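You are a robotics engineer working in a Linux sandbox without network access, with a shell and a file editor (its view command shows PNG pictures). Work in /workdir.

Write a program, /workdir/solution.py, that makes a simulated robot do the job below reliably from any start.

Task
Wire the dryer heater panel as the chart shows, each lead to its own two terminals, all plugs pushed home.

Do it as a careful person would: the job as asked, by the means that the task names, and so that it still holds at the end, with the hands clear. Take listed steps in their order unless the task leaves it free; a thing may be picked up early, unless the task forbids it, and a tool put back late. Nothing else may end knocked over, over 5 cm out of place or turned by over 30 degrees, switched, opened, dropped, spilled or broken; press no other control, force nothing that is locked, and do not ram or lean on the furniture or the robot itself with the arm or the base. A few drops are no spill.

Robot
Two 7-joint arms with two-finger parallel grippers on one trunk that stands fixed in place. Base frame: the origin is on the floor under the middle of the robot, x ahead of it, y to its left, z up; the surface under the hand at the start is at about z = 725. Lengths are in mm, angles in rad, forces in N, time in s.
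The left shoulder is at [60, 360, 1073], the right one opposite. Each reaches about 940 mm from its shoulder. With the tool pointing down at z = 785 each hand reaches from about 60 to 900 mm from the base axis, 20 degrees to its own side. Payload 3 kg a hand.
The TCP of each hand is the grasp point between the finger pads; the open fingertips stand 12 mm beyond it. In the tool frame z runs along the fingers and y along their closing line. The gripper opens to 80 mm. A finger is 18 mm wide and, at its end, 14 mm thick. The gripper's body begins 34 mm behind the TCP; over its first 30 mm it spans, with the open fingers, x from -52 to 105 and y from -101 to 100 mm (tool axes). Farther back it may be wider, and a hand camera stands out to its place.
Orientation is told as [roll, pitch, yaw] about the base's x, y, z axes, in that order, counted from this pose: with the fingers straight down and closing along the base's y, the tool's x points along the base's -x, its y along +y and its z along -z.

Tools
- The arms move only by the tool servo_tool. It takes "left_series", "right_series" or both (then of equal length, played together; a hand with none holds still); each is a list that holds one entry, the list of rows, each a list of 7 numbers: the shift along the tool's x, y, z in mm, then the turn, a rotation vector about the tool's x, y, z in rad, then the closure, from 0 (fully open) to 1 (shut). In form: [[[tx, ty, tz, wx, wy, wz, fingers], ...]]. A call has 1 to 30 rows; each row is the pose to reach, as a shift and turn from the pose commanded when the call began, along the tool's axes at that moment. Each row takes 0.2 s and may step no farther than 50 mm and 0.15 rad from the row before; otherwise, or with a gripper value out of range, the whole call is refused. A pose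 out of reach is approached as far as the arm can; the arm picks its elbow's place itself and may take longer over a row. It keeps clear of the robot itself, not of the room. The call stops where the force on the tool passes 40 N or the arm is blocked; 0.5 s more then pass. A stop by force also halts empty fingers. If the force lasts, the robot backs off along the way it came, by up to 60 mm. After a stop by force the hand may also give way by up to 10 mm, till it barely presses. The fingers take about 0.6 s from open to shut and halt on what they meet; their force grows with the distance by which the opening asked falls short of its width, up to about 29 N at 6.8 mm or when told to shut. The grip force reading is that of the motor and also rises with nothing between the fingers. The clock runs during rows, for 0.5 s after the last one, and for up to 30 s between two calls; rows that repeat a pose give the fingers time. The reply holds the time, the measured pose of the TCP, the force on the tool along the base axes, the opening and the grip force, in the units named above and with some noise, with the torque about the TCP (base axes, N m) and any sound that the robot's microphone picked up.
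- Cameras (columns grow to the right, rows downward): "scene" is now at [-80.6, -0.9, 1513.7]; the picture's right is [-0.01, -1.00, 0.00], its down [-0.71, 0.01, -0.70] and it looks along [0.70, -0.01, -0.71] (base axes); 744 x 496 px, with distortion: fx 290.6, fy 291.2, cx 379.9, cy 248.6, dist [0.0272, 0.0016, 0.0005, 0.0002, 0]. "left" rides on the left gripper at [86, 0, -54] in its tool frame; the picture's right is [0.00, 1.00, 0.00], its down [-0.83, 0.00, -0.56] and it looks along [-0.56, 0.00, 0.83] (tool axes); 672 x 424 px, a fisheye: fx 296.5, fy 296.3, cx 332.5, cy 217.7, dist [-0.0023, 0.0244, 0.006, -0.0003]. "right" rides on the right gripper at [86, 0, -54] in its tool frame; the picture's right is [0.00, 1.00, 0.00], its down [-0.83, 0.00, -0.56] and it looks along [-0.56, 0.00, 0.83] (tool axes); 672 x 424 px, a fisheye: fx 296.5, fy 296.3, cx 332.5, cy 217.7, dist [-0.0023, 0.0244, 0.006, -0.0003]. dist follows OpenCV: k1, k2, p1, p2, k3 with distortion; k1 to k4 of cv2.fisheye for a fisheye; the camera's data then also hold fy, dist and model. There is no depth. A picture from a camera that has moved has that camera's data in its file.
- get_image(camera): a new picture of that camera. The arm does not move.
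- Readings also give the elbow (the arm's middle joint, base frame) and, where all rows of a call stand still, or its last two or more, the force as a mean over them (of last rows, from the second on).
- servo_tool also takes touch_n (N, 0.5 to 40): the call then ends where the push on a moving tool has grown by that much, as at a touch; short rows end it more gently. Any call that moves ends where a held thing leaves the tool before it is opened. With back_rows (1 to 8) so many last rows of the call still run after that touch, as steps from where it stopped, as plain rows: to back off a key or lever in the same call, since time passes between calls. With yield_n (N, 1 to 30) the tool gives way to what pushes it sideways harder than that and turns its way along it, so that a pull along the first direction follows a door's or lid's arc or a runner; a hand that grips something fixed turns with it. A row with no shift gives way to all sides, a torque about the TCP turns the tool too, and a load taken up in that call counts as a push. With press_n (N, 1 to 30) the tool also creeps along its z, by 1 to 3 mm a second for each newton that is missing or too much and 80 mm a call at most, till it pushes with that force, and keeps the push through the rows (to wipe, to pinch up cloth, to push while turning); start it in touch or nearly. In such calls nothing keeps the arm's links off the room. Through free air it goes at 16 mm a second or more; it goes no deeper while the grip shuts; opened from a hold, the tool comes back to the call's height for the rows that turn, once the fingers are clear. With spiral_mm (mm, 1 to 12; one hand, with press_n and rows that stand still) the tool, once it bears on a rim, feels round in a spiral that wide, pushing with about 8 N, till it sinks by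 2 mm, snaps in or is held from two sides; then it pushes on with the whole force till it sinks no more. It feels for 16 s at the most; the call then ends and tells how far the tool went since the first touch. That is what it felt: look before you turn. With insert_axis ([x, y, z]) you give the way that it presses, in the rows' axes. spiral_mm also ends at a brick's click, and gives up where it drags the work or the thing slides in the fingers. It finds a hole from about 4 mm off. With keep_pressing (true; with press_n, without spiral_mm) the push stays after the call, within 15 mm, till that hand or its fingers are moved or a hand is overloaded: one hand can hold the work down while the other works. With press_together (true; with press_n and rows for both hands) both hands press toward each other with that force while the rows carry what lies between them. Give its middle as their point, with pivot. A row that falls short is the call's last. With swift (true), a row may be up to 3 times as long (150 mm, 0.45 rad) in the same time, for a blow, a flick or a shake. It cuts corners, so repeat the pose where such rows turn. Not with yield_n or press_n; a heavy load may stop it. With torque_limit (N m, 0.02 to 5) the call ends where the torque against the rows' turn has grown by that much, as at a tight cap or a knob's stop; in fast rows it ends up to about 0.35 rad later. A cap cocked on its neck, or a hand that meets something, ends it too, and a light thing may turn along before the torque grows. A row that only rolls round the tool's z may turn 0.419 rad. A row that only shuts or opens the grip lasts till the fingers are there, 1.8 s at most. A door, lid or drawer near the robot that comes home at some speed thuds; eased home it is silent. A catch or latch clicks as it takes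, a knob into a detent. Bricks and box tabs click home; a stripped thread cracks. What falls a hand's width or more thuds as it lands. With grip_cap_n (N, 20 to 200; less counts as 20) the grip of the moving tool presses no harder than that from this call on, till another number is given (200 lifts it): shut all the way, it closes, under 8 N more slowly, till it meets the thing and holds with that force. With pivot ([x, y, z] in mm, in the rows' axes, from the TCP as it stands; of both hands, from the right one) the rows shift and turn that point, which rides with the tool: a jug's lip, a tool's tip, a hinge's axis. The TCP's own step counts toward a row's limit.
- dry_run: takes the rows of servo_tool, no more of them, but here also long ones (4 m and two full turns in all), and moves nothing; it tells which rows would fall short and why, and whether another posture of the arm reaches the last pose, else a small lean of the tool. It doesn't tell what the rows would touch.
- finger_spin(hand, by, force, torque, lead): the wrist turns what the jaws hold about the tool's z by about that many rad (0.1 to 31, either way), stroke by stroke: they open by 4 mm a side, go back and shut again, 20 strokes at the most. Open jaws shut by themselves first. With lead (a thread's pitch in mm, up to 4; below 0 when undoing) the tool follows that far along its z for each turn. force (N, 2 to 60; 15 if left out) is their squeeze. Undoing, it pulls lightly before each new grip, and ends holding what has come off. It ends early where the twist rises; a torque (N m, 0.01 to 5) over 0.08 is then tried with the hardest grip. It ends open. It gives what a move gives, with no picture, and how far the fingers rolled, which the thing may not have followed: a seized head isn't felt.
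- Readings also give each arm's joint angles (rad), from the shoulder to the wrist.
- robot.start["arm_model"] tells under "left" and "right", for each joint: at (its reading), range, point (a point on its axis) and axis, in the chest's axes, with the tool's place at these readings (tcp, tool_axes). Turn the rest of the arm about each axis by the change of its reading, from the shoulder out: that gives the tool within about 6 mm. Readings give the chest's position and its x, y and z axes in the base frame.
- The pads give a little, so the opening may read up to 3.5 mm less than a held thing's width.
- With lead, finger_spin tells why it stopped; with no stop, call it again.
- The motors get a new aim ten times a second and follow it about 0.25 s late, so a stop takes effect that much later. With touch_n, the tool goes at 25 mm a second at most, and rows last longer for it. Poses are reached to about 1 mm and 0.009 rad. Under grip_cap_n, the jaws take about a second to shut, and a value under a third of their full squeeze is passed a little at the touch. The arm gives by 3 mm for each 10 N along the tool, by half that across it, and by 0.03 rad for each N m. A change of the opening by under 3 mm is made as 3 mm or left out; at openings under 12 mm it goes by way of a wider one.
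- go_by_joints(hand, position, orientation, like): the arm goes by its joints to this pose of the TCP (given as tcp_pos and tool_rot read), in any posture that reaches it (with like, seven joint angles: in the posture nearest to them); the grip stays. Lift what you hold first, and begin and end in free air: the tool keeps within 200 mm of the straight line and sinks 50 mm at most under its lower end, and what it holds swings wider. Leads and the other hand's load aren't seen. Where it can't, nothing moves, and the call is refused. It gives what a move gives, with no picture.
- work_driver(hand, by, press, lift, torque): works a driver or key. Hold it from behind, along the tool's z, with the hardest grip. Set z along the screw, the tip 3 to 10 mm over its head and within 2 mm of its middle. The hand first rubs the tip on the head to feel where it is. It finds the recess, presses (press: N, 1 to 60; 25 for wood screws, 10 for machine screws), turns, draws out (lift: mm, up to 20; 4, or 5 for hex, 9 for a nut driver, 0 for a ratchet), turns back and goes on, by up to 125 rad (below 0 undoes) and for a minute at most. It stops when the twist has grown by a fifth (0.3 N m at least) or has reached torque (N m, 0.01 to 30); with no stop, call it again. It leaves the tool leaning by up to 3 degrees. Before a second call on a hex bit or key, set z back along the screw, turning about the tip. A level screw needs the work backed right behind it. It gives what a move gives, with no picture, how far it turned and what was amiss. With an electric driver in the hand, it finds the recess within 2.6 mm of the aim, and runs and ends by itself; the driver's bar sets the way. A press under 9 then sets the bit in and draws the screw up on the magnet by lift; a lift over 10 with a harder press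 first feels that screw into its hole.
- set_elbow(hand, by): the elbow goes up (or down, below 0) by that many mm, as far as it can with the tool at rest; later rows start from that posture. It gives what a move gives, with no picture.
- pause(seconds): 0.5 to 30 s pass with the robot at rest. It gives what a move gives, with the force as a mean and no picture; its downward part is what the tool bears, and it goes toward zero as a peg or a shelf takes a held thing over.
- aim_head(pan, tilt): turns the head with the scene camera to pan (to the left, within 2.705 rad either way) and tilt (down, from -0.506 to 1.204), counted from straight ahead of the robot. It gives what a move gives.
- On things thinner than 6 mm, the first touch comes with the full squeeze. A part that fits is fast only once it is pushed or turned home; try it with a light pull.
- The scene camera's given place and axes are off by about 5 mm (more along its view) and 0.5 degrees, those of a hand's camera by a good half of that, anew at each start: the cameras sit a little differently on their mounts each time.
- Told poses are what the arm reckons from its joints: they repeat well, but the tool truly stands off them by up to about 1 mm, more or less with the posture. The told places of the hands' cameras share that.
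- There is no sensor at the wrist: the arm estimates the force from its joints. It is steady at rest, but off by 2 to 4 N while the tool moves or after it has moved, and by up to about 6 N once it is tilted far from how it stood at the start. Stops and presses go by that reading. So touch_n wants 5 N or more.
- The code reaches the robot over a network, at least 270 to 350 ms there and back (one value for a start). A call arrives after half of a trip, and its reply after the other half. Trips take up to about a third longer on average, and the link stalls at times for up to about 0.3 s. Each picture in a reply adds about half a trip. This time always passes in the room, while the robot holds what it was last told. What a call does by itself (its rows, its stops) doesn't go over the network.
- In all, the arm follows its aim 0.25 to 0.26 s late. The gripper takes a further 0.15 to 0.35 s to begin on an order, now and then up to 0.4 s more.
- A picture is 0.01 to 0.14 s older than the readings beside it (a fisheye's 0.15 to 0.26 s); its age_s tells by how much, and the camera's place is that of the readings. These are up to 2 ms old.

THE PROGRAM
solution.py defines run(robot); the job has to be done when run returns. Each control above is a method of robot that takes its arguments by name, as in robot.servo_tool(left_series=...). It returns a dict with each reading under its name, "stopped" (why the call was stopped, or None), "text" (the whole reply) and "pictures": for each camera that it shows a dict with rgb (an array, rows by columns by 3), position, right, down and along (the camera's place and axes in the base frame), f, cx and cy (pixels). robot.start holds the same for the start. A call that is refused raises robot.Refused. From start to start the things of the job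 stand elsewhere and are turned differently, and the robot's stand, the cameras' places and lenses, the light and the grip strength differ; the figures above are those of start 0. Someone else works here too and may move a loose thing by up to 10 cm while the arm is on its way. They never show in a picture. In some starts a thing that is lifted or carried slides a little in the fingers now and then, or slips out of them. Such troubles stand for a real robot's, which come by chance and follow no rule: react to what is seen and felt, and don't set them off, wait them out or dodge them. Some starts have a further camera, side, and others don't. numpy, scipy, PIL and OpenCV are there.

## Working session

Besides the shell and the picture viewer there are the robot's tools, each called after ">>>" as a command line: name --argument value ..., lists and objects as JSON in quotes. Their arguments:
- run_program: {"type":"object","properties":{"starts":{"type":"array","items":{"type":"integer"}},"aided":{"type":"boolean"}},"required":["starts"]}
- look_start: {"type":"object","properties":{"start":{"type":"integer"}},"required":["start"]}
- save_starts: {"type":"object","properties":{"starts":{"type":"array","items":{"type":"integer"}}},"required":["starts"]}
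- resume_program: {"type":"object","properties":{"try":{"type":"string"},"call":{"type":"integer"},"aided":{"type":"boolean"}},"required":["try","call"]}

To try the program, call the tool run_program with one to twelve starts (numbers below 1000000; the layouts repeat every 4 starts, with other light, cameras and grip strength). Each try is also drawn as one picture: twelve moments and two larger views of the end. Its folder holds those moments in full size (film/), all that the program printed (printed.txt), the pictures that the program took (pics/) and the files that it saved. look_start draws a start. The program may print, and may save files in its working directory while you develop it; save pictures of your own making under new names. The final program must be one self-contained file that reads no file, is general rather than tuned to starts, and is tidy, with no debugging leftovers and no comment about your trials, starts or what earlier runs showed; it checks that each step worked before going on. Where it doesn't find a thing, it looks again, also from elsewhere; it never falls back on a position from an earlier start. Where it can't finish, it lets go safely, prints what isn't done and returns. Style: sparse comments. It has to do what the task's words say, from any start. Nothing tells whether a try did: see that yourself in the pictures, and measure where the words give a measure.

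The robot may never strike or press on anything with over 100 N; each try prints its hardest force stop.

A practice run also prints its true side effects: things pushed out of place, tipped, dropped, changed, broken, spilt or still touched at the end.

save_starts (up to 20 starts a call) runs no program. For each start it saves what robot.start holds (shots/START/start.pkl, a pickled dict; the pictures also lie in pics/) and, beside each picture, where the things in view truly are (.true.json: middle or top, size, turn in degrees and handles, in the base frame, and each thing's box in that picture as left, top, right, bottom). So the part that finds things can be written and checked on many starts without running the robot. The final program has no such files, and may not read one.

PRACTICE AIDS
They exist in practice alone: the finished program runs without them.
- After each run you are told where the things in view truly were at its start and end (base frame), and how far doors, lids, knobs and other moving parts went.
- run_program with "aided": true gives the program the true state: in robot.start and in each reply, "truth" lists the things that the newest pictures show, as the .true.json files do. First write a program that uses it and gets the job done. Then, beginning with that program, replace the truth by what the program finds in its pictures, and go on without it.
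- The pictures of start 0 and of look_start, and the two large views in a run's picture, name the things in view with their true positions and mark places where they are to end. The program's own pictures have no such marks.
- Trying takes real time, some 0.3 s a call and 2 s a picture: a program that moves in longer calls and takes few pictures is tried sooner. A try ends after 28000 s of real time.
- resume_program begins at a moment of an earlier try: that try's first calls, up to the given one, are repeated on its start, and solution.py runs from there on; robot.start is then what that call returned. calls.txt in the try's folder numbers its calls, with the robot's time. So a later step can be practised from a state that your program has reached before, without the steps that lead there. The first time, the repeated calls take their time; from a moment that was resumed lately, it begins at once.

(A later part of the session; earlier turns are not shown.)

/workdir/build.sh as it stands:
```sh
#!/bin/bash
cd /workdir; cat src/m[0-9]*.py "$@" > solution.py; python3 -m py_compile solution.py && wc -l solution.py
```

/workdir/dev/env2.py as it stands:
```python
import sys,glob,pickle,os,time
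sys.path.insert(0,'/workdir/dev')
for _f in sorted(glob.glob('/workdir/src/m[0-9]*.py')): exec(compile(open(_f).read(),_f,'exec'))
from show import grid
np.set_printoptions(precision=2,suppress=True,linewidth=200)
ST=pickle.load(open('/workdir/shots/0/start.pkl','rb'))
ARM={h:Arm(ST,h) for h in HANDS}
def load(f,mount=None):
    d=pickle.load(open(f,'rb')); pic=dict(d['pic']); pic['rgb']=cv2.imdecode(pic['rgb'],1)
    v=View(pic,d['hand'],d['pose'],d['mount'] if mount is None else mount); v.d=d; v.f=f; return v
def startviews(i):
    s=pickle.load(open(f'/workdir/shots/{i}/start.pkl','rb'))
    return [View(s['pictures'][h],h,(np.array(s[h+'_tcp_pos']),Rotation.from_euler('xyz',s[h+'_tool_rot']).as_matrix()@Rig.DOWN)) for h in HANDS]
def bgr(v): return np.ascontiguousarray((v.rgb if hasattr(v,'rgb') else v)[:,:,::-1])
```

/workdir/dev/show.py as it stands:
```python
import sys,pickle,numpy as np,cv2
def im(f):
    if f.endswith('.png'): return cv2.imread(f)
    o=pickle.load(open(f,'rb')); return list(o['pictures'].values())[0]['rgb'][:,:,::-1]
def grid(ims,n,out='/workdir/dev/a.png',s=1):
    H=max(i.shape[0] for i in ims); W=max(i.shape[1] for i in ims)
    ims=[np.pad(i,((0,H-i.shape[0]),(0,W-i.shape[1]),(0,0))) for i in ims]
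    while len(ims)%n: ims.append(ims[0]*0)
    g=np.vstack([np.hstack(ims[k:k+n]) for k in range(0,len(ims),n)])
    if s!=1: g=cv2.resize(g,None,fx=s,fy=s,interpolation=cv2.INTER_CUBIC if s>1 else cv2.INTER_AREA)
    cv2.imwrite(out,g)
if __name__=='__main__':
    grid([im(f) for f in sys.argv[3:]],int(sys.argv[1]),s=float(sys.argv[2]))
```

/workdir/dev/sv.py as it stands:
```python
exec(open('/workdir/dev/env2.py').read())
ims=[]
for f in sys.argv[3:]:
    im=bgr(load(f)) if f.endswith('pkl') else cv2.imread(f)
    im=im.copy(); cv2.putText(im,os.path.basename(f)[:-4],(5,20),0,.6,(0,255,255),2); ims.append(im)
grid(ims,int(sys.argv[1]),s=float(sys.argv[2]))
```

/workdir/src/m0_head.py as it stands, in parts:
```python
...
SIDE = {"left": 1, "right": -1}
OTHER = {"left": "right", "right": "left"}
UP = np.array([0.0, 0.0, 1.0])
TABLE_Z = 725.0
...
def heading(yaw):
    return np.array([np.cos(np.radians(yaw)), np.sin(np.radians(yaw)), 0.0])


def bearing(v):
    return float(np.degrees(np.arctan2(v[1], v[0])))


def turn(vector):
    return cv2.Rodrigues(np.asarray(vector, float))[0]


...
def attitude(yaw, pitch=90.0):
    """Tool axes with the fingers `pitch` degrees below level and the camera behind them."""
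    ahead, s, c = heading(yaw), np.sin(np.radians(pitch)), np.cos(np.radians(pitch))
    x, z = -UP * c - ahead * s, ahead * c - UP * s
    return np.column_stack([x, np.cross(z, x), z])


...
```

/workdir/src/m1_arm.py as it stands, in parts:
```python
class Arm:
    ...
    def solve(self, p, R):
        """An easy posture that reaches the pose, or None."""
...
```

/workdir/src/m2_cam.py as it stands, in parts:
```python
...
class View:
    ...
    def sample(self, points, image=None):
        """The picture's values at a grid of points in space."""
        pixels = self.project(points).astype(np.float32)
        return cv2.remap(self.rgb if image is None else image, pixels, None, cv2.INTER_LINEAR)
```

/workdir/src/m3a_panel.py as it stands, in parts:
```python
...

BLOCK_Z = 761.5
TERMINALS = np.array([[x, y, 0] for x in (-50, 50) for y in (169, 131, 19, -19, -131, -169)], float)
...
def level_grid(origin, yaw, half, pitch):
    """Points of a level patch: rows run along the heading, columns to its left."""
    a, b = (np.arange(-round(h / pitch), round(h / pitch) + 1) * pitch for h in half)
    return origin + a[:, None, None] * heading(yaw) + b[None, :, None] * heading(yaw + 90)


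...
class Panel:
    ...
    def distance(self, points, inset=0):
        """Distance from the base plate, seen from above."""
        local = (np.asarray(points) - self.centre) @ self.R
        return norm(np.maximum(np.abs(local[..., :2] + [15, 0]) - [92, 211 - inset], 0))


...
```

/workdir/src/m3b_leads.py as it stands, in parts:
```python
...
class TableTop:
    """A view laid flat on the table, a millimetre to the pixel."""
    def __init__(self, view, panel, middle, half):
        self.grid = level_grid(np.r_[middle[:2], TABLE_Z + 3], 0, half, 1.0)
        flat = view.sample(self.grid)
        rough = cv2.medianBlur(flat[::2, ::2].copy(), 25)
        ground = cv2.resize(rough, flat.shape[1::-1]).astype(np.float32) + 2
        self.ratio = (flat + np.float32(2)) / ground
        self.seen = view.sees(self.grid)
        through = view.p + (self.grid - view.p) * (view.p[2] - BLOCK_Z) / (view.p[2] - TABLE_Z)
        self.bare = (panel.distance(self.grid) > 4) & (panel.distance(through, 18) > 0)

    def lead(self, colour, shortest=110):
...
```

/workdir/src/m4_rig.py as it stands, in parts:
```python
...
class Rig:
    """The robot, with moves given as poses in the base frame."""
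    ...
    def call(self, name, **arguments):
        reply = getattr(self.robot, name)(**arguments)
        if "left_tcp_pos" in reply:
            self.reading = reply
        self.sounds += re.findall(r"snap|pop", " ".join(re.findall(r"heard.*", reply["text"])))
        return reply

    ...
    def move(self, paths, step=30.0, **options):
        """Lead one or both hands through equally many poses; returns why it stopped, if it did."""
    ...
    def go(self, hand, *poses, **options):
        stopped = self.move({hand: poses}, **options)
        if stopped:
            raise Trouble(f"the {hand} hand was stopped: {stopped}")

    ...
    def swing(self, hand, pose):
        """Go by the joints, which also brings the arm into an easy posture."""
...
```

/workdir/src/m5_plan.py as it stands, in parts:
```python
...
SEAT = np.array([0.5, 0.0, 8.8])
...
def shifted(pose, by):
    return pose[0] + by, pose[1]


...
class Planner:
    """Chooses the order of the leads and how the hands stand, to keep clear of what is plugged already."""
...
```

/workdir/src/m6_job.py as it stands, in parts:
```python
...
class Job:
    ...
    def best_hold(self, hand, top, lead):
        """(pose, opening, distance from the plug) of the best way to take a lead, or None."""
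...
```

```bash
cd /workdir; tail -12 runs/022_start0/calls.txt | cut -c1-400; for i in 1 2 3; do echo; cat runs/022_start$i/log.txt | cut -c1-200; done; python3 dev/sv.py 2 1 runs/022_start0/v0035_right_find_lead.pkl runs/022_start0/v0038_right_lift.pkl
```

```text
33 68.5 s servo_tool
34 71.2 s go_by_joints
35 71.5 s get_image
36 74.0 s go_by_joints
37 75.4 s servo_tool
38 75.8 s get_image
39 78.7 s servo_tool
40 81.3 s servo_tool
41 82.4 s servo_tool
42 84.0 s servo_tool
43 85.4 s servo_tool
44 86.9 s servo_tool

[740.2  29.4 760.7] {'red': (1, 2), 'orange': (3, 10), 'yellow': (5, 11), 'blue': (4, 9), 'purple': (7, 8), 'white': (0, 6)} 26
===== purple 26 53.3
   lifted right [ 634.5 -219.9  739.8] 10.8 234.0
   hang left [ 3.1  6.7 -7.1] err [-0.7 -0.8 -1.1] tilt 1 [93. 91. 89.] [94. 91. 89.]
   taken left ahead 0.6 left 0.1 down 0.1 tilt 11 gap 11.2
   hang right [-2.7  8.8  6.2] err [-0.5 -0.7 -0.8] tilt 3 [76. 71. 88.] [76. 72. 88.]
   taken right ahead -0.4 left 0.3 down 1.2 tilt 11 gap 11.2
   hover right ahead -0.5 left -0.1 down 1.3 tilt 1 gap 11.2
   in 9 right 70.0 depth [-0.1 -0.7  8.4]
   hover left ahead 0.4 left 0.5 down -0.5 tilt 1 gap 10.8
   in 8 left -90.0 depth [ 0.5 -0.6 10.2]
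===== blue 107 237.2
   lifted left [623.  331.6 739.6] 10.8 234.0
   hang right [ 1.7 -1.7 -6.4] err [-0.1 -0.2 -0.4] tilt 2 [94. 81. 90.] [94. 81. 90.]
   taken right ahead -1.0 left -0.2 down 0.1 tilt 11 gap 11.2
   hang left [  4.6 -11.9   8.7] err [-0.2 -0.4 -1.3] tilt 4 [95. 87. 86.] [95. 87. 86.]
   [147 servo_tool t=315.4] ['stopped in row 8 (left hand): the arm was blocked (arm near the other arm); the commanded pose is now the measured one']
EXC go:624 < take:997 < connect:1074 < work:1082 < run:1086 < run:1162 Trouble('the left hand was stopped: stopped in row 8 (left hand): the arm was blocked (arm near the other arm); the commanded pos

[740.6  29.1 761.6] {'red': (1, 2), 'orange': (3, 10), 'yellow': (5, 11), 'blue': (4, 9), 'purple': (7, 8), 'white': (0, 6)} 26
===== purple 26 52.2
   lifted right [ 551.6 -182.6  739.1] 10.9 234.0
   hang left [ 5.4 -1.2 -7.9] err [ 0.  -0.8  0.1] tilt 3 [92. 90. 86.] [93. 90. 86.]
   taken left ahead -2.8 left -0.3 down 0.1 tilt 11 gap 10.9
   hang right [-2.5 10.   9.2] err [0.1 0.4 1.2] tilt 3 [79. 76. 86.] [79. 76. 86.]
   taken right ahead 0.2 left -0.5 down 3.2 tilt 12 gap 11.2
   hover right ahead -0.4 left -0.0 down 2.2 tilt 1 gap 11.2
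   in 9 right 70.0 depth [ 0.4 -1.1  7.5]
   hover left ahead -1.8 left 0.1 down 0.4 tilt 0 gap 10.7
   in 8 left -90.0 depth [ 0.3  1.  10.4]
===== blue 107 232.8
   lifted left [642.4 324.3 740.1] 10.9 234.0
   hang right [ 2.3 -4.  -6. ] err [ 0.9 -0.6  1. ] tilt 2 [94. 84. 88.] [95. 84. 89.]
   taken right ahead -2.8 left -0.0 down 1.4 tilt 11 gap 11.2
   hang left [  4.8 -12.1   7.1] err [ 0.4 -0.7  0.1] tilt 3 [95. 88. 86.] [95. 88. 86.]
   [146 servo_tool t=309.1] ['stopped in row 7 (left hand): the arm was blocked (arm near the other arm); the commanded pose is now the measured one']
EXC go:624 < take:997 < connect:1074 < work:1082 < run:1086 < run:1162 Trouble('the left hand was stopped: stopped in row 7 (left hand): the arm was blocked (arm near the other arm); the commanded pos

[740.9  29.5 761. ] {'red': (1, 2), 'orange': (3, 10), 'yellow': (5, 11), 'blue': (4, 9), 'purple': (7, 8), 'white': (0, 6)} 26
===== purple 26 51.9
   lifted right [ 604.8 -220.6  739.7] 11.0 234.0
   hang left [ 1.9  5.4 -5.9] err [-0.2 -0.6 -0.9] tilt 1 [94. 90. 88.] [94. 90. 88.]
   taken left ahead 0.9 left -0.3 down 1.2 tilt 11 gap 11.0
   hang right [-2.7  9.2  5. ] err [ 0.2 -0.8 -1. ] tilt 4 [90. 69. 87.] [90. 71. 87.]
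   taken right ahead -1.3 left -0.2 down -2.2 tilt 11 gap 11.4
   hover right ahead -1.9 left -0.4 down -2.1 tilt 1 gap 11.4
   in 9 right 70.0 depth [ 0.2 -1.3 11.8]
   hover left ahead 0.2 left -0.0 down 0.7 tilt 1 gap 11.0
   in 8 left -90.0 depth [ 0.3 -0.6  9.1]
===== blue 106 230.4
   lifted left [573.8 428.5 739.4] 11.0 234.0
   hang right [ 1.  -2.7 -5.6] err [ 0.9  0.3 -0.6] tilt 2 [94. 79. 89.] [94. 80. 90.]
   taken right ahead -0.6 left 0.5 down 1.6 tilt 10 gap 11.4
   hang left [  4.8 -10.8   6.9] err [ 0.7 -0.8 -2.1] tilt 4 [91. 84. 87.] [91. 85. 87.]
   taken left ahead -1.2 left -0.4 down -0.7 tilt 10 gap 11.3
   hover right ahead -1.0 left 0.5 down 2.0 tilt 0 gap 11.3
   in 10 right 80.0 depth [ 0.7 -0.8  8.7]
   hover left ahead -1.8 left -0.1 down -0.6 tilt 1 gap 11.3
   in 5 left -40.0 depth [-0.   0.3 10.8]
===== white 184 403.4
   lifted right [ 583.5 -316.6  739.6] 11.0 234.0
   hang left [ 2.9 -0.8 -6.9] err None tilt None [83. 57. 84.] [83. 57. 84.]
   hang right [-1.9 11.5  7.3] err None tilt None [89. 67. 78.] [89. 67. 79.]
   in 7 left -90.0 depth [ 0.2  1.3 11.2]
   in 1 right 10.0 depth [-0.4 -0.7 10.3]
===== red 269 586.6
   lifted right [ 547.3 -267.9  739.3] 11.0 234.0
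   hang left [ 4.   4.3 -6.5] err [ 0.9 -1.7 -0.5] tilt 2 [93. 90. 83.] [93. 90. 83.]
   taken left ahead -1.9 left -0.6 down 0.3 tilt 11 gap 11.0
   hang right [-1.5 10.2  7.9] err [-0.6  0.2 -0.1] tilt 3 [86. 70. 87.] [86. 70. 87.]
   taken right ahead -0.2 left -0.3 down 2.6 tilt 11 gap 11.4
   hover right ahead -1.0 left 0.1 down 2.9 tilt 1 gap 11.4
   in 2 right 30.0 depth [-1.1 -0.9  8.2]
   hover left ahead -1.9 left -0.0 down 0.4 tilt 0 gap 11.0
   in 3 left 0.0 depth [-1.2 -0.7 10.2]
===== orange 353 770.6
   lifted left [638.3 441.5 738.6] 11.0 234.0
   hang right [ 1.  -2.5 -6.3] err [ 0.9 -0.5 -0.3] tilt 2 [90. 77. 89.] [91. 77. 89.]
   taken right ahead -0.9 left 0.7 down -0.3 tilt 11 gap 11.4
   hang left [  5.8 -11.4   8.7] err [ 0.7 -0.4 -0.3] tilt 4 [94. 86. 81.] [94. 86. 81.]
   [393 servo_tool t=847.0] ['stopped in row 8 (left hand): the arm was blocked (arm near the other arm); the commanded pose is now the measured one']
EXC go:624 < take:997 < connect:1074 < work:1082 < run:1086 < run:1162 Trouble('the left hand was stopped: stopped in row 8 (left hand): the arm was blocked (arm near the other arm); the commanded pos
```

View /workdir/dev/a.png

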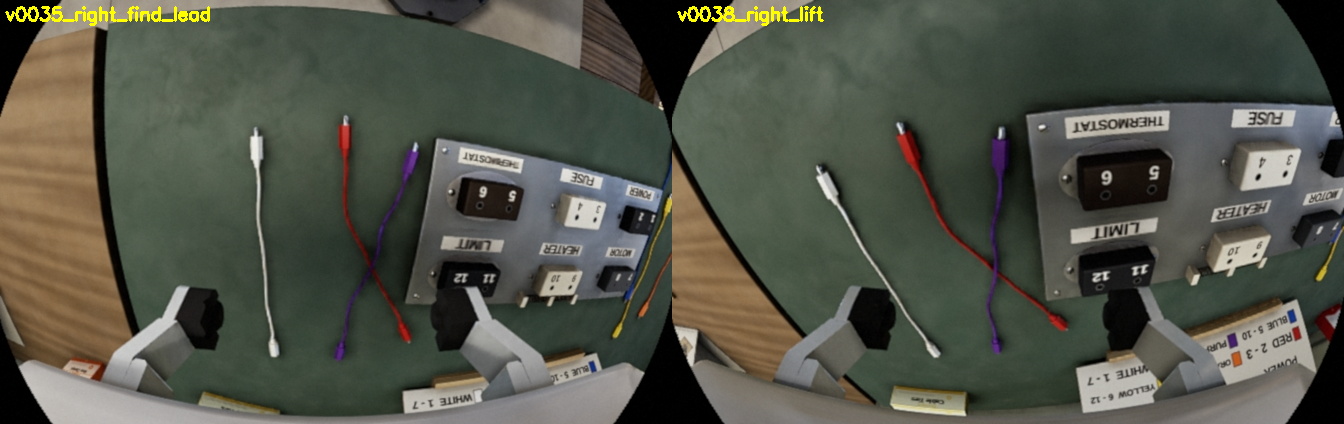

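```bash
cd /workdir; cat > dev/t8.py <<'E'
exec(open('/workdir/dev/env2.py').read())
class J(Job):
    def __init__(s):
        s.wiring={'red': (1, 2), 'orange': (3, 10), 'yellow': (5, 11), 'blue': (4, 9), 'purple': (7, 8), 'white': (0, 6)}
        s.panel=Panel([739.1,29.4,762],0); s.plugged=set()
        s.rig=type('R',(),{'arms':ARM})(); s.planner=Planner(ARM,s.panel,s.wiring)
j=J(); v=load('runs/022_start0/v0038_right_lift.pkl')
pose=v.pose
top=TableTop(v,j.panel,pose[0]+heading(bearing(-pose[1][:,0]))*40,(160,160))
lead=top.lead('purple',70); h=j.best_hold('right',top,lead); print(h[0][0],bearing(-h[0][1][:,0]),h[1:])
print([(t['name'],t['centre']) for t in v.d['truth'] if 'purple' in t['name']])
print([t for t in v.d['truth'] if 'purple' in t['name']][0])
E
python3 dev/t8.py; cat dev/x3.py; ./build.sh src/dbg.py dev/x3.py
```

```text
[ 659.62 -213.39  738.  ] -9.352354897905794 (26, 0.0)
[('purple lead', [790.0, -241.0, 729.0]), ('purple plug', [658.0, -212.0, 730.0]), ('purple plug', [923.0, -261.0, 730.0])]
{'name': 'purple lead', 'centre': [790.0, -241.0, 729.0], 'corners': [[903.0, -260.0, 730.0], [678.0, -216.0, 730.0], [678.0, -216.0, 730.0], [903.0, -260.0, 730.0]], 'top_z': 730.0}
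def run(robot):
    job=Job(robot); rig=job.rig
    np.set_printoptions(precision=2)
    for h in HANDS: print(h, rig.reading[h+'_joint angles'], rig.pose(h)[0], rig.force(h), rig.reading[h+'_wrist_torque'], rig.reading[h+'_elbow'], rig.arms[h].solve(*rig.pose(h)))
    print(robot.start['text'][-600:])
    for h in HANDS: rig.look(h)
1130 solution.py
```

>>> resume_program --try "runs/022_start0" --call 43 --aided true

```text
start 0: the program ran to its end; ended at 87 s after 2 calls; force stops 0; side effects: none; picture: runs/023_start0/film.png
truly, at the start (base frame, mm): red lead middle [766.0, -244.0, 728.0]; red plug middle [640.0, -283.0, 730.0], turned -173.0 degrees; red plug middle [882.0, -177.0, 730.0], turned -150.0 degrees; orange lead middle [742.0, 393.0, 728.0]; orange plug middle [609.0, 413.0, 730.0], turned 178.0 degrees; orange plug middle [875.0, 374.0, 730.0], turned 164.0 degrees; yellow lead middle [787.0, 302.0, 728.0]; yellow plug middle [652.0, 296.0, 730.0], turned -171.0 degrees; yellow plug middle [921.0, 309.0, 730.0], turned 176.0 degrees; blue lead middle [694.0, 272.0, 728.0]; blue plug middle [559.0, 267.0, 730.0], turned -170.0 degrees; blue plug middle [828.0, 278.0, 730.0], turned 177.0 degrees; purple lead middle [790.0, -241.0, 729.0]; purple plug middle [658.0, -212.0, 730.0], turned 160.0 degrees; purple plug middle [923.0, -261.0, 730.0], turned -174.0 degrees; white lead middle [792.0, -363.0, 728.0]
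truly, at the end (base frame, mm): red lead middle [766.0, -244.0, 728.0]; red plug middle [640.0, -283.0, 730.0], turned -173.0 degrees; orange lead middle [742.0, 393.0, 728.0]; orange plug middle [609.0, 413.0, 730.0], turned 178.0 degrees; orange plug middle [875.0, 374.0, 730.0], turned 164.0 degrees; yellow lead middle [787.0, 302.0, 728.0]; yellow plug middle [652.0, 296.0, 730.0], turned -171.0 degrees; yellow plug middle [921.0, 309.0, 730.0], turned 176.0 degrees; blue lead middle [694.0, 272.0, 728.0]; blue plug middle [559.0, 267.0, 730.0], turned -170.0 degrees; blue plug middle [828.0, 278.0, 730.0], turned 177.0 degrees; purple lead middle [790.0, -241.0, 729.0]; purple plug middle [658.0, -212.0, 730.0], turned 160.0 degrees; white lead middle [792.0, -363.0, 728.0]; white plug middle [658.0, -372.0, 730.0], turned -171.0 degrees
left [-0.086, -0.199, 0.033, 2.515, 0.07, 0.749, -0.541] [ 520.1  379.7 1000.1] [-2.5  0.8 -1.9] [-0.1, -0.29, -0.01] [78.0, 359.1, 1399.0] [-0.07 -0.2   0.02  2.51  0.06  0.75 -0.54]
right [0.147, 0.735, 0.089, 1.908, -0.127, 0.504, 0.483] [ 659.9 -214.2  749.2] [ 1.   2.1 -0.4] [-0.08, 0.07, -0.11] [329.1, -312.9, 1253.0] [ 0.11  0.74  0.12  1.91 -0.17  0.51  0.51]
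7, 0.749, -0.541]
left_elbow: [78.0, 359.1, 1399.0]
right_tcp_pos: [659.9, -214.2, 749.2]
right_tool_rot: [-0.002, -0.002, -0.161]
right_contact_force: [1.0, 2.1, -0.4]
right_mean force: [1.03, 2.11, -0.32]
right_wrist_torque: [-0.08, 0.07, -0.11]
right_finger_gap: 0.0
right_gripper_force: 20.8
right_joint angles: [0.147, 0.735, 0.089, 1.908, -0.127, 0.504, 0.483]
right_elbow: [329.1, -312.9, 1253.0]
right joints allow a turn about the tool's z of: [2.269, -4.712]
chest position: [-0.0, -0.0, 1073.2]
chest axes: [[1.0, 0.0, 0.0], [0.0, 1.0, 0.0], [0.0, 0.0, 1.0]]
head pan, tilt: [-0.01, 0.796]
```

```bash
cd /workdir; ls runs/023_start0; python3 dev/sv.py 1 1.3 runs/023_start0/v0002_right_run.pkl
```

```text
calls.txt
film
film.png
pics
printed.txt
solution.py
v0001_left_run.pkl
v0002_right_run.pkl
```

View /workdir/dev/a.png

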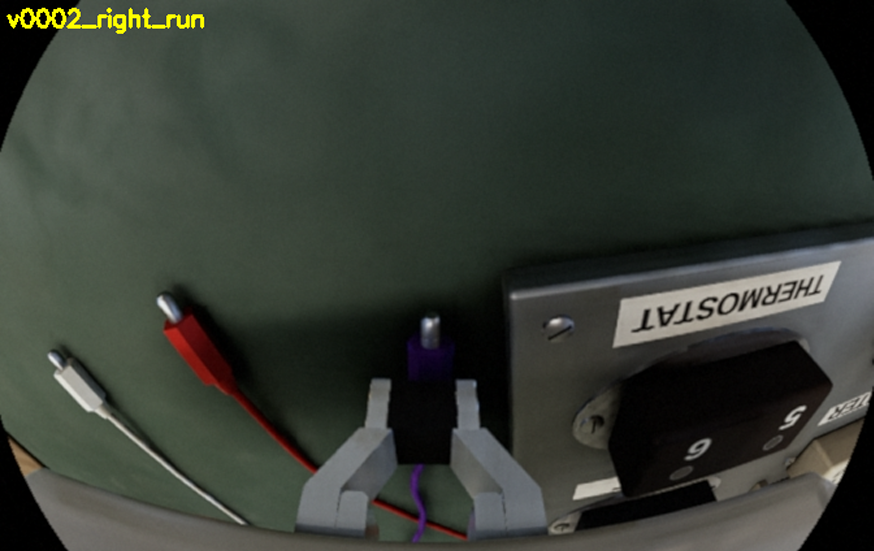

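```bash
cd /workdir; cat > dev/t9.py <<'E'
exec(open('/workdir/dev/env2.py').read())
P=Panel([739.1,29.4,762],0)
ims=[]
for f in ['v0038_right_lift','v0035_right_find_lead','v0031_left_find_lead']:
    v=load('runs/022_start0/'+f+'.pkl')
    g=level_grid(np.array([739.1,29.4,737]),0,(130,250),0.5)
    im=bgr(v.sample(g)).copy()
    d=P.distance(g); e=(d>0)&(d<0.6); im[e]=(0,255,255)
    ims.append(im[::-1,::-1].copy())
grid(ims,1,s=1)
print([t for t in v.d['truth'] if 'plug' not in t['name'] and 'lead' not in t['name']])
import json
for f in glob.glob('shots/0/pics/*.true.json')[:1]:
    T=json.load(open(f)); T=T if isinstance(T,list) else T.get('things',T)
    for t in T: print(t)
E
python3 dev/t9.py | cut -c1-300
```

```text
[]
{'name': 'red lead', 'centre': [766.0, -244.0, 728.0], 'corners': [[865.0, -187.0, 730.0], [865.0, -187.0, 730.0], [660.0, -281.0, 730.0], [660.0, -281.0, 730.0]], 'top_z': 730.0, 'box': [419, 220, 451, 255]}
{'name': 'red plug', 'centre': [640.0, -283.0, 730.0], 'size': [11.0, 12.0, 42.0], 'yaw': -173.0, 'tilt': 90, 'foot_top_z': [725.0, 736.0], 'box': [449, 255, 455, 264]}
{'name': 'red plug', 'centre': [882.0, -177.0, 730.0], 'size': [11.0, 12.0, 42.0], 'yaw': -150.0, 'tilt': 90, 'foot_top_z': [725.0, 736.0]}
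{'name': 'orange lead', 'centre': [742.0, 393.0, 728.0], 'corners': [[856.0, 377.0, 730.0], [628.0, 410.0, 730.0], [628.0, 410.0, 730.0], [856.0, 377.0, 730.0]], 'top_z': 730.0, 'box': [260, 222, 284, 262]}
{'name': 'orange plug', 'centre': [609.0, 413.0, 730.0], 'size': [11.0, 12.0, 42.0], 'yaw': 178.0, 'tilt': 90, 'foot_top_z': [725.0, 736.0], 'box': [255, 262, 261, 272]}
{'name': 'orange plug', 'centre': [875.0, 374.0, 730.0], 'size': [11.0, 12.0, 42.0], 'yaw': 164.0, 'tilt': 90, 'foot_top_z': [725.0, 736.0], 'box': [283, 215, 288, 223]}
{'name': 'yellow lead', 'centre': [787.0, 302.0, 728.0], 'corners': [[902.0, 308.0, 730.0], [902.0, 308.0, 730.0], [672.0, 297.0, 730.0], [672.0, 297.0, 730.0]], 'top_z': 730.0, 'box': [294, 215, 303, 253]}
{'name': 'yellow plug', 'centre': [652.0, 296.0, 730.0], 'size': [11.0, 12.0, 42.0], 'yaw': -171.0, 'tilt': 90, 'foot_top_z': [725.0, 736.0], 'box': [292, 253, 296, 262]}
{'name': 'yellow plug', 'centre': [921.0, 309.0, 730.0], 'size': [11.0, 12.0, 42.0], 'yaw': 176.0, 'tilt': 90, 'foot_top_z': [725.0, 736.0]}
{'name': 'blue lead', 'centre': [694.0, 272.0, 728.0], 'corners': [[808.0, 277.0, 730.0], [808.0, 277.0, 730.0], [578.0, 268.0, 730.0], [578.0, 268.0, 730.0]], 'top_z': 730.0, 'box': [298, 229, 307, 272]}
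{'name': 'blue plug', 'centre': [559.0, 267.0, 730.0], 'size': [11.0, 12.0, 42.0], 'yaw': -170.0, 'tilt': 90, 'foot_top_z': [725.0, 736.0], 'box': [295, 272, 299, 283]}
{'name': 'blue plug', 'centre': [828.0, 278.0, 730.0], 'size': [11.0, 12.0, 42.0], 'yaw': 177.0, 'tilt': 90, 'foot_top_z': [725.0, 736.0]}
{'name': 'purple lead', 'centre': [790.0, -241.0, 729.0], 'corners': [[903.0, -260.0, 730.0], [678.0, -216.0, 730.0], [678.0, -216.0, 730.0], [903.0, -260.0, 730.0]], 'top_z': 730.0, 'box': [432, 220, 437, 252]}
{'name': 'purple plug', 'centre': [658.0, -212.0, 730.0], 'size': [11.0, 12.0, 42.0], 'yaw': 160.0, 'tilt': 90, 'foot_top_z': [725.0, 736.0], 'box': [430, 252, 434, 260]}
{'name': 'purple plug', 'centre': [923.0, -261.0, 730.0], 'size': [11.0, 12.0, 42.0], 'yaw': -174.0, 'tilt': 90, 'foot_top_z': [725.0, 736.0]}
{'name': 'white lead', 'centre': [792.0, -363.0, 728.0], 'corners': [[907.0, -354.0, 730.0], [907.0, -354.0, 730.0], [677.0, -371.0, 730.0], [677.0, -371.0, 730.0]], 'top_z': 730.0}
```

View /workdir/dev/a.png

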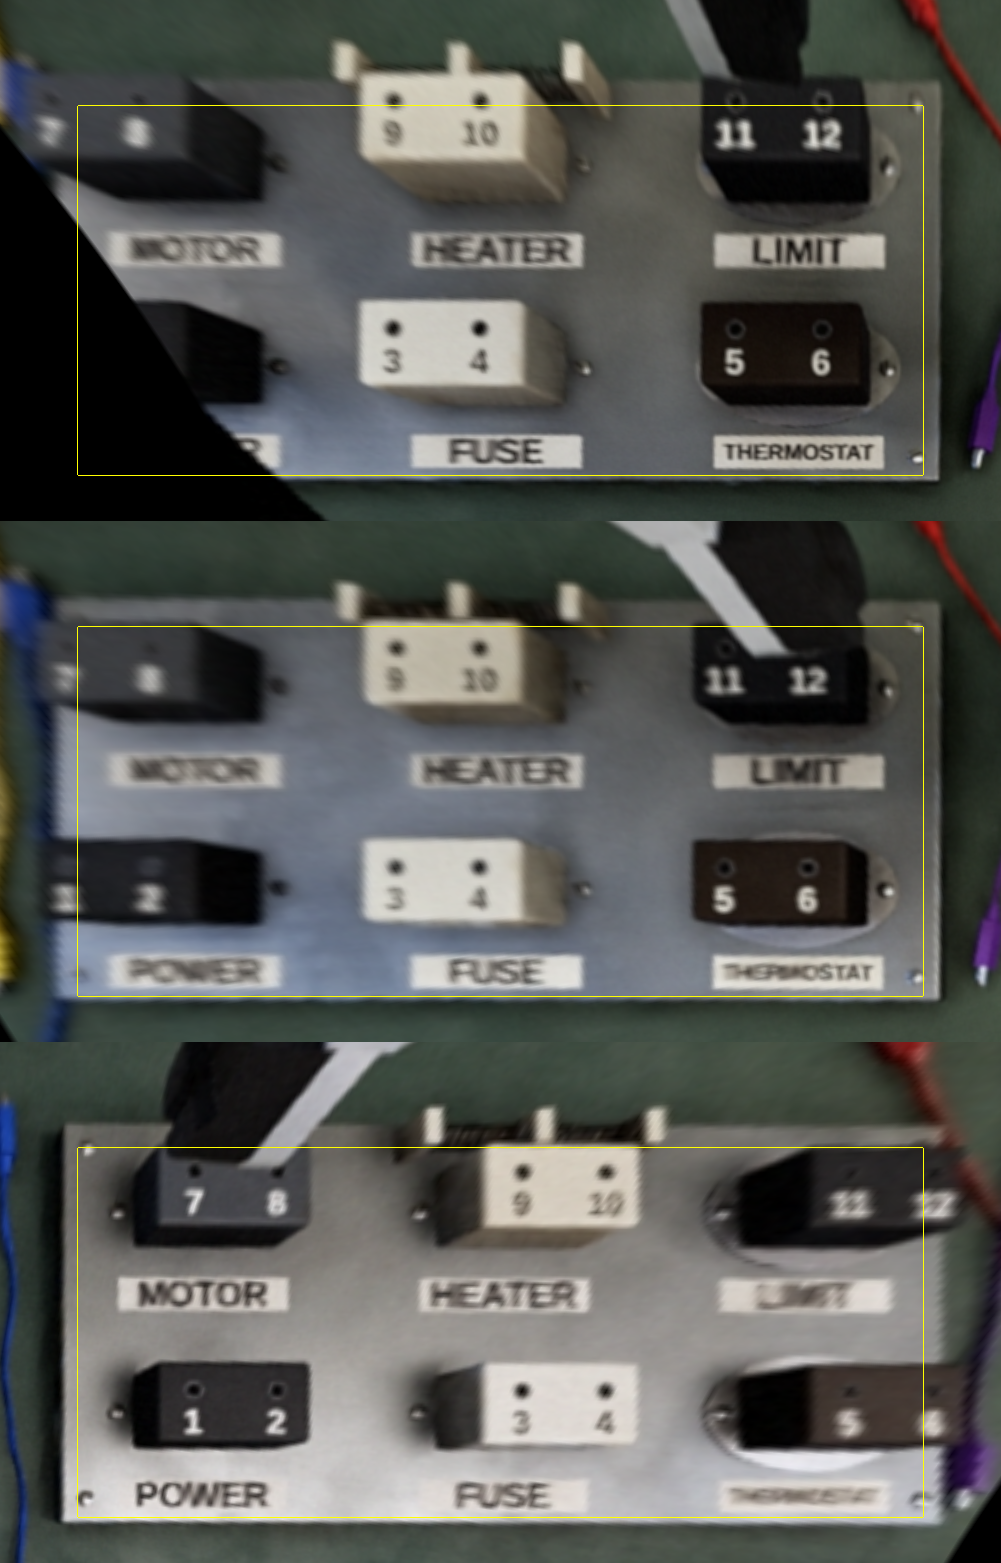

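```bash
cd /workdir; python3 - <<'E'
import re
s=open('src/m3a_panel.py').read()
s=s.replace("np.abs(local[..., :2] + [15, 0]) - [92, 211 - inset], 0))","np.abs(local[..., :2] + [10, 0]) - [100, 220] + inset, 0))")
s=s.replace("BLOCK_Z = 761.5","PLATE_Z, BLOCK_Z = 737.0, 761.5")
open('src/m3a_panel.py','w').write(s)
s=open('src/m3b_leads.py').read()
s=s.replace("""        through = view.p + (self.grid - view.p) * (view.p[2] - BLOCK_Z) / (view.p[2] - TABLE_Z)
        self.bare = (panel.distance(self.grid) > 4) & (panel.distance(through, 18) > 0)
""","""        rays = (self.grid - view.p) / (view.p[2] - TABLE_Z - 3)
        self.bare = np.all([panel.distance(view.p + rays * (view.p[2] - z), inset) > 0
                            for z, inset in ((TABLE_Z, 0), (PLATE_Z, -1), (BLOCK_Z, [5, 27]))], 0)
""")
open('src/m3b_leads.py','w').write(s)
E
cat > dev/x5.py <<'E'
def run(robot):
    job=Job(robot); rig=job.rig; job.panel=Panel([740,29,761.5],0)
    np.set_printoptions(precision=1)
    stage=job.stage()+UP*60
    def st(hand,back,up,facing,pitch):
        yaw=-facing*SIDE[hand]; return stage-heading(yaw)*back+UP*up,attitude(yaw,pitch)
    def goal(hand,tf,roll):
        yaw=-tf*SIDE[hand]; ahead,left=heading(yaw),heading(yaw+90)
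        R=turn(ahead*np.radians(roll)*SIDE[hand])@attitude(yaw,64)
        return (stage-R@SEAT-left*11*SIDE[hand]*np.sign(roll),R),ahead
    first=True
    for taker in ('left',):
      holder=OTHER[taker]
      for hs in ((36,187,90,90),):
        rig.swing(holder,st(holder,*hs))
        for tf,roll in ((85,10),):
            g,ahead=goal(taker,tf,roll)
            rig.swing(taker,shifted(g,-ahead*120)); rig.go(taker,shifted(g,-ahead*60))
            p0,R0=rig.pose(taker)
            rows=[np.r_[R0.T@(ahead*5*k),0,0,0,0].tolist() for k in range(1,30)]
            o=robot.dry_run(**{taker+'_series':[rows]}); print(o['text'][:900]); print({k:v for k,v in o.items() if k not in('text','pictures','truth')})
E
./build.sh src/dbg.py dev/x5.py
```

```text
1146 solution.py
```

>>> resume_program --try "runs/022_start1" --call 26

```text
start 1: the program ran to its end; ended at 61 s after 4 calls; force stops 0; side effects: none; picture: runs/024_start1/film.png
truly, at the start (base frame, mm): red lead middle [771.0, -229.0, 729.0]; red plug middle [646.0, -280.0, 730.0], turned -166.0 degrees; red plug middle [895.0, -177.0, 730.0], turned -156.0 degrees; orange lead middle [770.0, 429.0, 728.0]; orange plug middle [636.0, 444.0, 730.0], turned -180.0 degrees; orange plug middle [904.0, 416.0, 730.0], turned 167.0 degrees; yellow lead middle [689.0, 289.0, 728.0]; yellow plug middle [554.0, 296.0, 730.0], turned -177.0 degrees; yellow plug middle [823.0, 283.0, 730.0], turned 170.0 degrees; blue lead middle [754.0, 327.0, 728.0]; blue plug middle [619.0, 333.0, 730.0], turned -175.0 degrees; blue plug middle [889.0, 323.0, 730.0], turned 172.0 degrees; purple lead middle [765.0, -235.0, 728.0]; purple plug middle [632.0, -218.0, 730.0], turned -171.0 degrees; purple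 plug middle [898.0, -251.0, 730.0], turned 172.0 degrees; white lead middle [678.0, -359.0, 728.0]
truly, at the end (base frame, mm): red lead middle [771.0, -229.0, 729.0]; red plug middle [646.0, -280.0, 730.0], turned -166.0 degrees; red plug middle [895.0, -177.0, 730.0], turned -156.0 degrees; orange lead middle [770.0, 429.0, 728.0]; orange plug middle [636.0, 444.0, 730.0], turned -180.0 degrees; orange plug middle [904.0, 416.0, 730.0], turned 167.0 degrees; yellow lead middle [689.0, 289.0, 728.0]; yellow plug middle [554.0, 296.0, 730.0], turned -177.0 degrees; yellow plug middle [823.0, 283.0, 730.0], turned 170.0 degrees; blue lead middle [754.0, 327.0, 728.0]; blue plug middle [619.0, 333.0, 730.0], turned -175.0 degrees; blue plug middle [889.0, 323.0, 730.0], turned 172.0 degrees; purple lead middle [765.0, -235.0, 728.0]; purple plug middle [632.0, -218.0, 730.0], turned -171.0 degrees; purple plug middle [898.0, -251.0, 730.0], turned 172.0 degrees; white lead middle [678.0, -359.0, 728.0]
left hand would fall short: row 25, 26, 27, 28, 29 (row 25: the arm would meet the other arm; short by 7.0 mm and 0.0 rad; no clear posture reaches the last pose from here; it does with the tool turned by [-0.175, -0.175, 0.052] rad about the base axes)
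{'stopped': None, 'left hand would fall short': 'row 25, 26, 27, 28, 29 (row 25: the arm would meet the other arm; short by 7.0 mm and 0.0 rad; no clear posture reaches the last pose from here; it does with the tool turned by [-0.175, -0.175, 0.052] rad about the base axes)'}
```

```bash
cd /workdir; cat > dev/x5.py <<'E'
def run(robot):
    job=Job(robot); rig=job.rig; job.panel=Panel([740,29,761.5],0)
    np.set_printoptions(precision=2)
    stage=job.stage()+[5,-11,8]
    def st(hand,back,up,facing,pitch):
        yaw=-facing*SIDE[hand]; return stage-heading(yaw)*back+UP*up,attitude(yaw,pitch)
    def goal(hand,tf,roll):
        yaw=-tf*SIDE[hand]; ahead,left=heading(yaw),heading(yaw+90)
        R=turn(ahead*np.radians(roll)*SIDE[hand])@attitude(yaw,64)
        return (stage-R@SEAT-left*11*SIDE[hand]*np.sign(roll),R),ahead
    Rig.call=_call
    for taker in ('left',):
      holder=OTHER[taker]
      for hs in ((35,187,90,90),(35,187,120,90),(35,187,60,90),(30,178,90,75)):
        rig.swing(holder,st(holder,*hs))
        for tf,roll in ((85,10),(85,-10),(65,10),(100,10)):
            g,ahead=goal(taker,tf,roll)
            rig.swing(taker,shifted(g,-ahead*120+UP*60)); rig.go(taker,shifted(g,-ahead*60))
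            s=rig.move({taker:[shifted(g,ahead*60)]},step=8)
            print(hs,tf,roll,'margin %.0f'%((rig.pose(taker)[0]-g[0])@ahead),s and s[30:75],rig.reading[taker+'_joint angles'],rig.reading[taker+'_elbow'],rig.reading[holder+'_elbow'])
            rig.move({taker:[shifted(g,-ahead*120+UP*60)]})
E
./build.sh src/dbg.py dev/x5.py
```

```text
1146 solution.py
```

>>> resume_program --try "runs/022_start1" --call 26

```text
start 1: the program ran to its end; ended at 235 s after 68 calls; force stops 0; side effects: none; picture: runs/025_start1/film.png
truly, at the start (base frame, mm): red lead middle [771.0, -229.0, 729.0]; red plug middle [646.0, -280.0, 730.0], turned -166.0 degrees; red plug middle [895.0, -177.0, 730.0], turned -156.0 degrees; orange lead middle [770.0, 429.0, 728.0]; orange plug middle [636.0, 444.0, 730.0], turned -180.0 degrees; orange plug middle [904.0, 416.0, 730.0], turned 167.0 degrees; yellow lead middle [689.0, 289.0, 728.0]; yellow plug middle [554.0, 296.0, 730.0], turned -177.0 degrees; yellow plug middle [823.0, 283.0, 730.0], turned 170.0 degrees; blue lead middle [754.0, 327.0, 728.0]; blue plug middle [619.0, 333.0, 730.0], turned -175.0 degrees; blue plug middle [889.0, 323.0, 730.0], turned 172.0 degrees; purple lead middle [765.0, -235.0, 728.0]; purple plug middle [632.0, -218.0, 730.0], turned -171.0 degrees; purple plug middle [898.0, -251.0, 730.0], turned 172.0 degrees; white lead middle [678.0, -359.0, 728.0]
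truly, at the end (base frame, mm): red lead middle [771.0, -229.0, 729.0]; red plug middle [646.0, -280.0, 730.0], turned -166.0 degrees; red plug middle [895.0, -177.0, 730.0], turned -156.0 degrees; orange lead middle [770.0, 429.0, 728.0]; orange plug middle [636.0, 444.0, 730.0], turned -180.0 degrees; orange plug middle [904.0, 416.0, 730.0], turned 167.0 degrees; yellow lead middle [689.0, 289.0, 728.0]; yellow plug middle [554.0, 296.0, 730.0], turned -177.0 degrees; yellow plug middle [823.0, 283.0, 730.0], turned 170.0 degrees; blue lead middle [754.0, 327.0, 728.0]; blue plug middle [619.0, 333.0, 730.0], turned -175.0 degrees; blue plug middle [889.0, 323.0, 730.0], turned 172.0 degrees; purple lead middle [765.0, -235.0, 728.0]; purple plug middle [632.0, -218.0, 730.0], turned -171.0 degrees; purple plug middle [898.0, -251.0, 730.0], turned 172.0 degrees; white lead middle [678.0, -359.0, 728.0]
(35, 187, 90, 90) 85 10 margin 55  [0.255, 0.66, 0.433, 2.105, 0.389, 0.016, -1.363] [295.8, 263.1, 1277.2] [213.9, -286.1, 1351.0]
(35, 187, 90, 90) 85 -10 margin 60 None [-0.262, 1.005, 0.887, 1.85, -0.478, 0.524, -0.714] [361.0, 375.0, 1198.1] [213.9, -286.1, 1351.0]
(35, 187, 90, 90) 65 10 margin 38  [0.438, 0.63, 0.159, 2.145, -0.18, -0.096, -0.445] [282.9, 241.0, 1279.8] [214.1, -287.0, 1351.1]
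(35, 187, 90, 90) 100 10 margin 61 None [0.065, 0.696, 0.588, 2.119, 0.15, 0.108, -1.45] [312.1, 297.9, 1271.1] [214.1, -287.0, 1351.1]
(35, 187, 120, 90) 85 10 margin 60 None [0.382, 0.642, 0.342, 2.058, 0.688, 0.059, -1.588] [283.1, 239.8, 1279.0] [230.8, -287.2, 1340.7]
(35, 187, 120, 90) 85 -10 margin 39  [-0.117, 0.82, 0.7, 1.918, -0.028, 0.464, -1.028] [338.8, 339.1, 1241.9] [230.8, -287.2, 1340.7]
(35, 187, 120, 90) 65 10 margin 61 None [0.454, 0.667, 0.159, 2.073, -0.199, -0.068, -0.421] [286.9, 234.1, 1270.9] [230.8, -287.2, 1340.7]
(35, 187, 120, 90) 100 10 margin 60 None [0.295, 0.627, 0.407, 2.079, 0.684, 0.175, -1.85] [286.0, 257.0, 1285.0] [230.8, -287.2, 1340.7]
(35, 187, 60, 90) 85 10 margin -57 the arm was blocked (arm near the other arm); [-0.143, 0.595, 0.661, 2.33, 0.447, -0.045, -1.613] [295.9, 343.0, 1298.0] [203.2, -286.9, 1357.0]
(35, 187, 60, 90) 85 -10 margin 61 None [-0.473, 1.363, 1.19, 1.787, -1.065, 0.782, -0.41] [375.8, 434.9, 1109.2] [203.2, -286.9, 1357.0]
(35, 187, 60, 90) 65 10 margin 0  [0.344, 0.585, 0.19, 2.257, -0.269, -0.162, -0.419] [283.0, 264.1, 1292.0] [203.2, -286.9, 1357.0]
(35, 187, 60, 90) 100 10 margin 44  [-0.063, 0.726, 0.654, 2.145, -0.086, 0.108, -1.302] [321.0, 326.1, 1265.9] [203.2, -286.9, 1357.0]
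(30, 178, 90, 75) 85 10 margin 45  [0.223, 0.651, 0.452, 2.128, 0.386, 0.01, -1.379] [295.9, 268.9, 1279.0] [209.0, -298.0, 1357.0]
(30, 178, 90, 75) 85 -10 margin 50  [-0.194, 0.902, 0.792, 1.887, -0.236, 0.487, -0.89] [350.0, 356.9, 1223.1] [209.0, -298.0, 1357.0]
(30, 178, 90, 75) 65 10 margin 27  [0.415, 0.616, 0.166, 2.182, -0.19, -0.124, -0.45] [282.2, 246.9, 1284.1] [209.0, -297.8, 1357.1]
(30, 178, 90, 75) 100 10 margin 54  [0.044, 0.695, 0.595, 2.126, 0.129, 0.113, -1.442] [313.0, 303.0, 1271.9] [209.0, -297.8, 1357.1]
```

```bash
cd /workdir; cat > dev/x6.py <<'E'
def run(robot):
    job=Job(robot); rig=job.rig; job.panel=Panel([740,29,761.5],0)
    np.set_printoptions(precision=2)
    def show(tag):
        print(tag,rig.pose('left')[0],rig.reading['left_joint angles'],rig.reading['left_elbow'],rig.reading['right_joint angles'],rig.reading['right_elbow'],rig.arms['left'].solve(*rig.pose('left')),rig.arms['right'].solve(*rig.pose('right')))
    show('start')
    g=rig.pose('left'); ahead=heading(-85)
    for k in (5,10,20,30):
        s=rig.move({'left':[shifted(g,ahead*k)]},step=3); show(str(s)[:70])
    rig.move({'left':[shifted(g,-ahead*60)]},step=8); show('back')
    for by in (-40,-40):
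        rig.call('set_elbow',hand='left',by=by); show('elbow')
        s=rig.move({'left':[shifted(g,ahead*40)]},step=8); show(str(s)[:70])
        rig.move({'left':[shifted(g,-ahead*60)]},step=8); show('back')
E
./build.sh src/dbg.py dev/x6.py
```

```text
1139 solution.py
```

>>> resume_program --try "runs/022_start1" --call 147

```text
start 1: the program ran to its end; ended at 341 s after 11 calls; force stops 0; side effects: heater blue lead b is still touched; picture: runs/026_start1/film.png
truly, at the start (base frame, mm): red lead middle [771.0, -229.0, 729.0]; red plug middle [646.0, -280.0, 730.0], turned -166.0 degrees; red plug middle [895.0, -177.0, 730.0], turned -156.0 degrees; orange lead middle [770.0, 429.0, 728.0]; orange plug middle [636.0, 444.0, 730.0], turned -180.0 degrees; orange plug middle [904.0, 416.0, 730.0], turned 167.0 degrees; yellow lead middle [689.0, 289.0, 728.0]; yellow plug middle [554.0, 296.0, 730.0], turned -177.0 degrees; yellow plug middle [823.0, 283.0, 730.0], turned 170.0 degrees; blue lead middle [754.0, 327.0, 728.0]; blue plug middle [619.0, 333.0, 730.0], turned -175.0 degrees; blue plug middle [889.0, 323.0, 730.0], turned 172.0 degrees; purple lead middle [765.0, -235.0, 728.0]; purple plug middle [632.0, -218.0, 730.0], turned -171.0 degrees; purple plug middle [898.0, -251.0, 730.0], turned 172.0 degrees; white lead middle [678.0, -359.0, 728.0]
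truly, at the end (base frame, mm): red lead middle [767.0, -237.0, 728.0]; red plug middle [641.0, -283.0, 730.0], turned -158.0 degrees; red plug middle [890.0, -182.0, 730.0], turned -161.0 degrees; orange lead middle [770.0, 429.0, 728.0]; orange plug middle [636.0, 444.0, 730.0], turned -180.0 degrees; orange plug middle [904.0, 416.0, 730.0], turned 167.0 degrees; yellow lead middle [689.0, 289.0, 728.0]; yellow plug middle [554.0, 296.0, 730.0], turned -177.0 degrees; yellow plug middle [823.0, 283.0, 730.0], turned 170.0 degrees; blue lead middle [572.0, 21.0, 933.0]; blue plug middle [572.0, 15.0, 803.0], turned -95.0 degrees; blue plug middle [568.0, -18.0, 982.0], turned -88.0 degrees; purple lead middle [794.0, 102.0, 842.0]; purple plug middle [790.0, 49.0, 772.0], turned 70.0 degrees; purple plug middle [790.0, 161.0, 772.0], turned 75.0 degrees; white lead middle [678.0, -359.0, 728.0]
 301.1, 1289.1] [0.087, 0.318, 0.546, 1.916, -0.195, 0.956, -0.85] [221.1, -302.9, 1351.0] [-0.03  0.65  0.57  2.25  0.   -0.04 -1.14] [ 0.27  0.29  0.35  1.92 -0.12  0.95 -0.9 ]
   [4 servo_tool t=320.1] ['stopped in row 2 (left hand): the arm was blocked (arm near the other arm); the commanded pose is now the measured one']
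stopped in row 2 (left hand): the arm was blocked (arm near the other  [560.7  21.2 811.6] [0.065, 0.62, 0.555, 2.22, 0.492, -0.023, -1.548] [297.0, 301.1, 1289.1] [0.087, 0.318, 0.546, 1.916, -0.194, 0.956, -0.85] [221.1, -302.9, 1351.0] [-0.03  0.65  0.57  2.25  0.   -0.04 -1.14] [ 0.27  0.29  0.35  1.92 -0.12  0.95 -0.9 ]
back [555.3  86.9 812.2] [-0.197, 0.595, 0.695, 2.346, 0.461, -0.044, -1.646] [296.1, 353.0, 1299.2] [0.087, 0.318, 0.546, 1.916, -0.194, 0.956, -0.85] [221.1, -302.9, 1351.0] [-0.27  0.62  0.68  2.37 -0.04 -0.06 -1.23] [ 0.27  0.29  0.35  1.92 -0.12  0.95 -0.9 ]
elbow [555.5  86.8 812. ] [-0.44, 0.738, 0.717, 2.267, -1.012, 0.038, -0.442] [317.2, 421.0, 1264.9] [0.086, 0.318, 0.546, 1.918, -0.194, 0.956, -0.85] [221.1, -302.9, 1351.0] [-0.26  0.62  0.68  2.37 -0.04 -0.06 -1.23] [ 0.27  0.29  0.35  1.92 -0.12  0.95 -0.9 ]
None [562.7 -12.6 811.2] [-0.154, 0.792, 0.644, 2.084, -0.967, 0.082, -0.311] [335.9, 352.1, 1248.1] [0.087, 0.318, 0.546, 1.916, -0.194, 0.956, -0.85] [221.1, -302.9, 1351.0] [ 0.09  0.67  0.51  2.18 -0.   -0.03 -1.08] [ 0.27  0.29  0.35  1.92 -0.12  0.95 -0.9 ]
back [555.1  86.6 812.4] [-0.433, 0.731, 0.712, 2.272, -0.984, 0.03, -0.463] [317.1, 418.9, 1266.0] [0.087, 0.318, 0.546, 1.916, -0.194, 0.956, -0.85] [221.1, -302.9, 1351.0] [-0.27  0.62  0.68  2.37 -0.04 -0.06 -1.24] [ 0.27  0.29  0.35  1.92 -0.12  0.95 -0.9 ]
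elbow [555.2  87.  812. ] [-0.625, 0.895, 0.897, 2.217, -1.354, 0.211, -0.229] [324.1, 471.0, 1230.9] [0.087, 0.318, 0.546, 1.916, -0.194, 0.956, -0.85] [221.1, -302.9, 1351.0] [-0.26  0.62  0.68  2.37 -0.04 -0.06 -1.23] [ 0.27  0.29  0.35  1.92 -0.12  0.95 -0.9 ]
None [562.3 -13.7 811.4] [-0.375, 0.974, 0.885, 2.03, -1.346, 0.283, -0.11] [354.0, 407.0, 1206.9] [0.087, 0.318, 0.546, 1.916, -0.194, 0.956, -0.85] [221.1, -302.9, 1351.0] [ 0.08  0.67  0.52  2.17  0.01 -0.02 -1.1 ] [ 0.27  0.29  0.35  1.92 -0.12  0.95 -0.9 ]
back [556.2  87.2 812.1] [-0.632, 0.902, 0.902, 2.215, -1.358, 0.215, -0.23] [324.2, 473.0, 1229.1] [0.087, 0.318, 0.546, 1.916, -0.194, 0.958, -0.85] [221.1, -302.9, 1351.0] [-0.27  0.62  0.68  2.37 -0.04 -0.06 -1.23] [ 0.27  0.29  0.35  1.92 -0.12  0.95 -0.9 ]
```

```bash
cd /workdir; ls runs/022_start3/*inspect* runs/020_start1/*inspect*; python3 dev/sv.py 2 1.2 $(ls runs/022_start3/*inspect* | tail -2) $(ls runs/022_start3/*hover* | tail -2)
```

```text
runs/020_start1/v0100_left_inspect.pkl
runs/020_start1/v0105_right_inspect.pkl
runs/020_start1/v0175_left_inspect.pkl
runs/020_start1/v0180_right_inspect.pkl
runs/022_start3/v0099_left_inspect.pkl
runs/022_start3/v0104_right_inspect.pkl
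runs/022_start3/v0177_left_inspect.pkl
runs/022_start3/v0182_right_inspect.pkl
runs/022_start3/v0262_left_inspect.pkl
runs/022_start3/v0267_right_inspect.pkl
runs/022_start3/v0346_left_inspect.pkl
runs/022_start3/v0351_right_inspect.pkl
```

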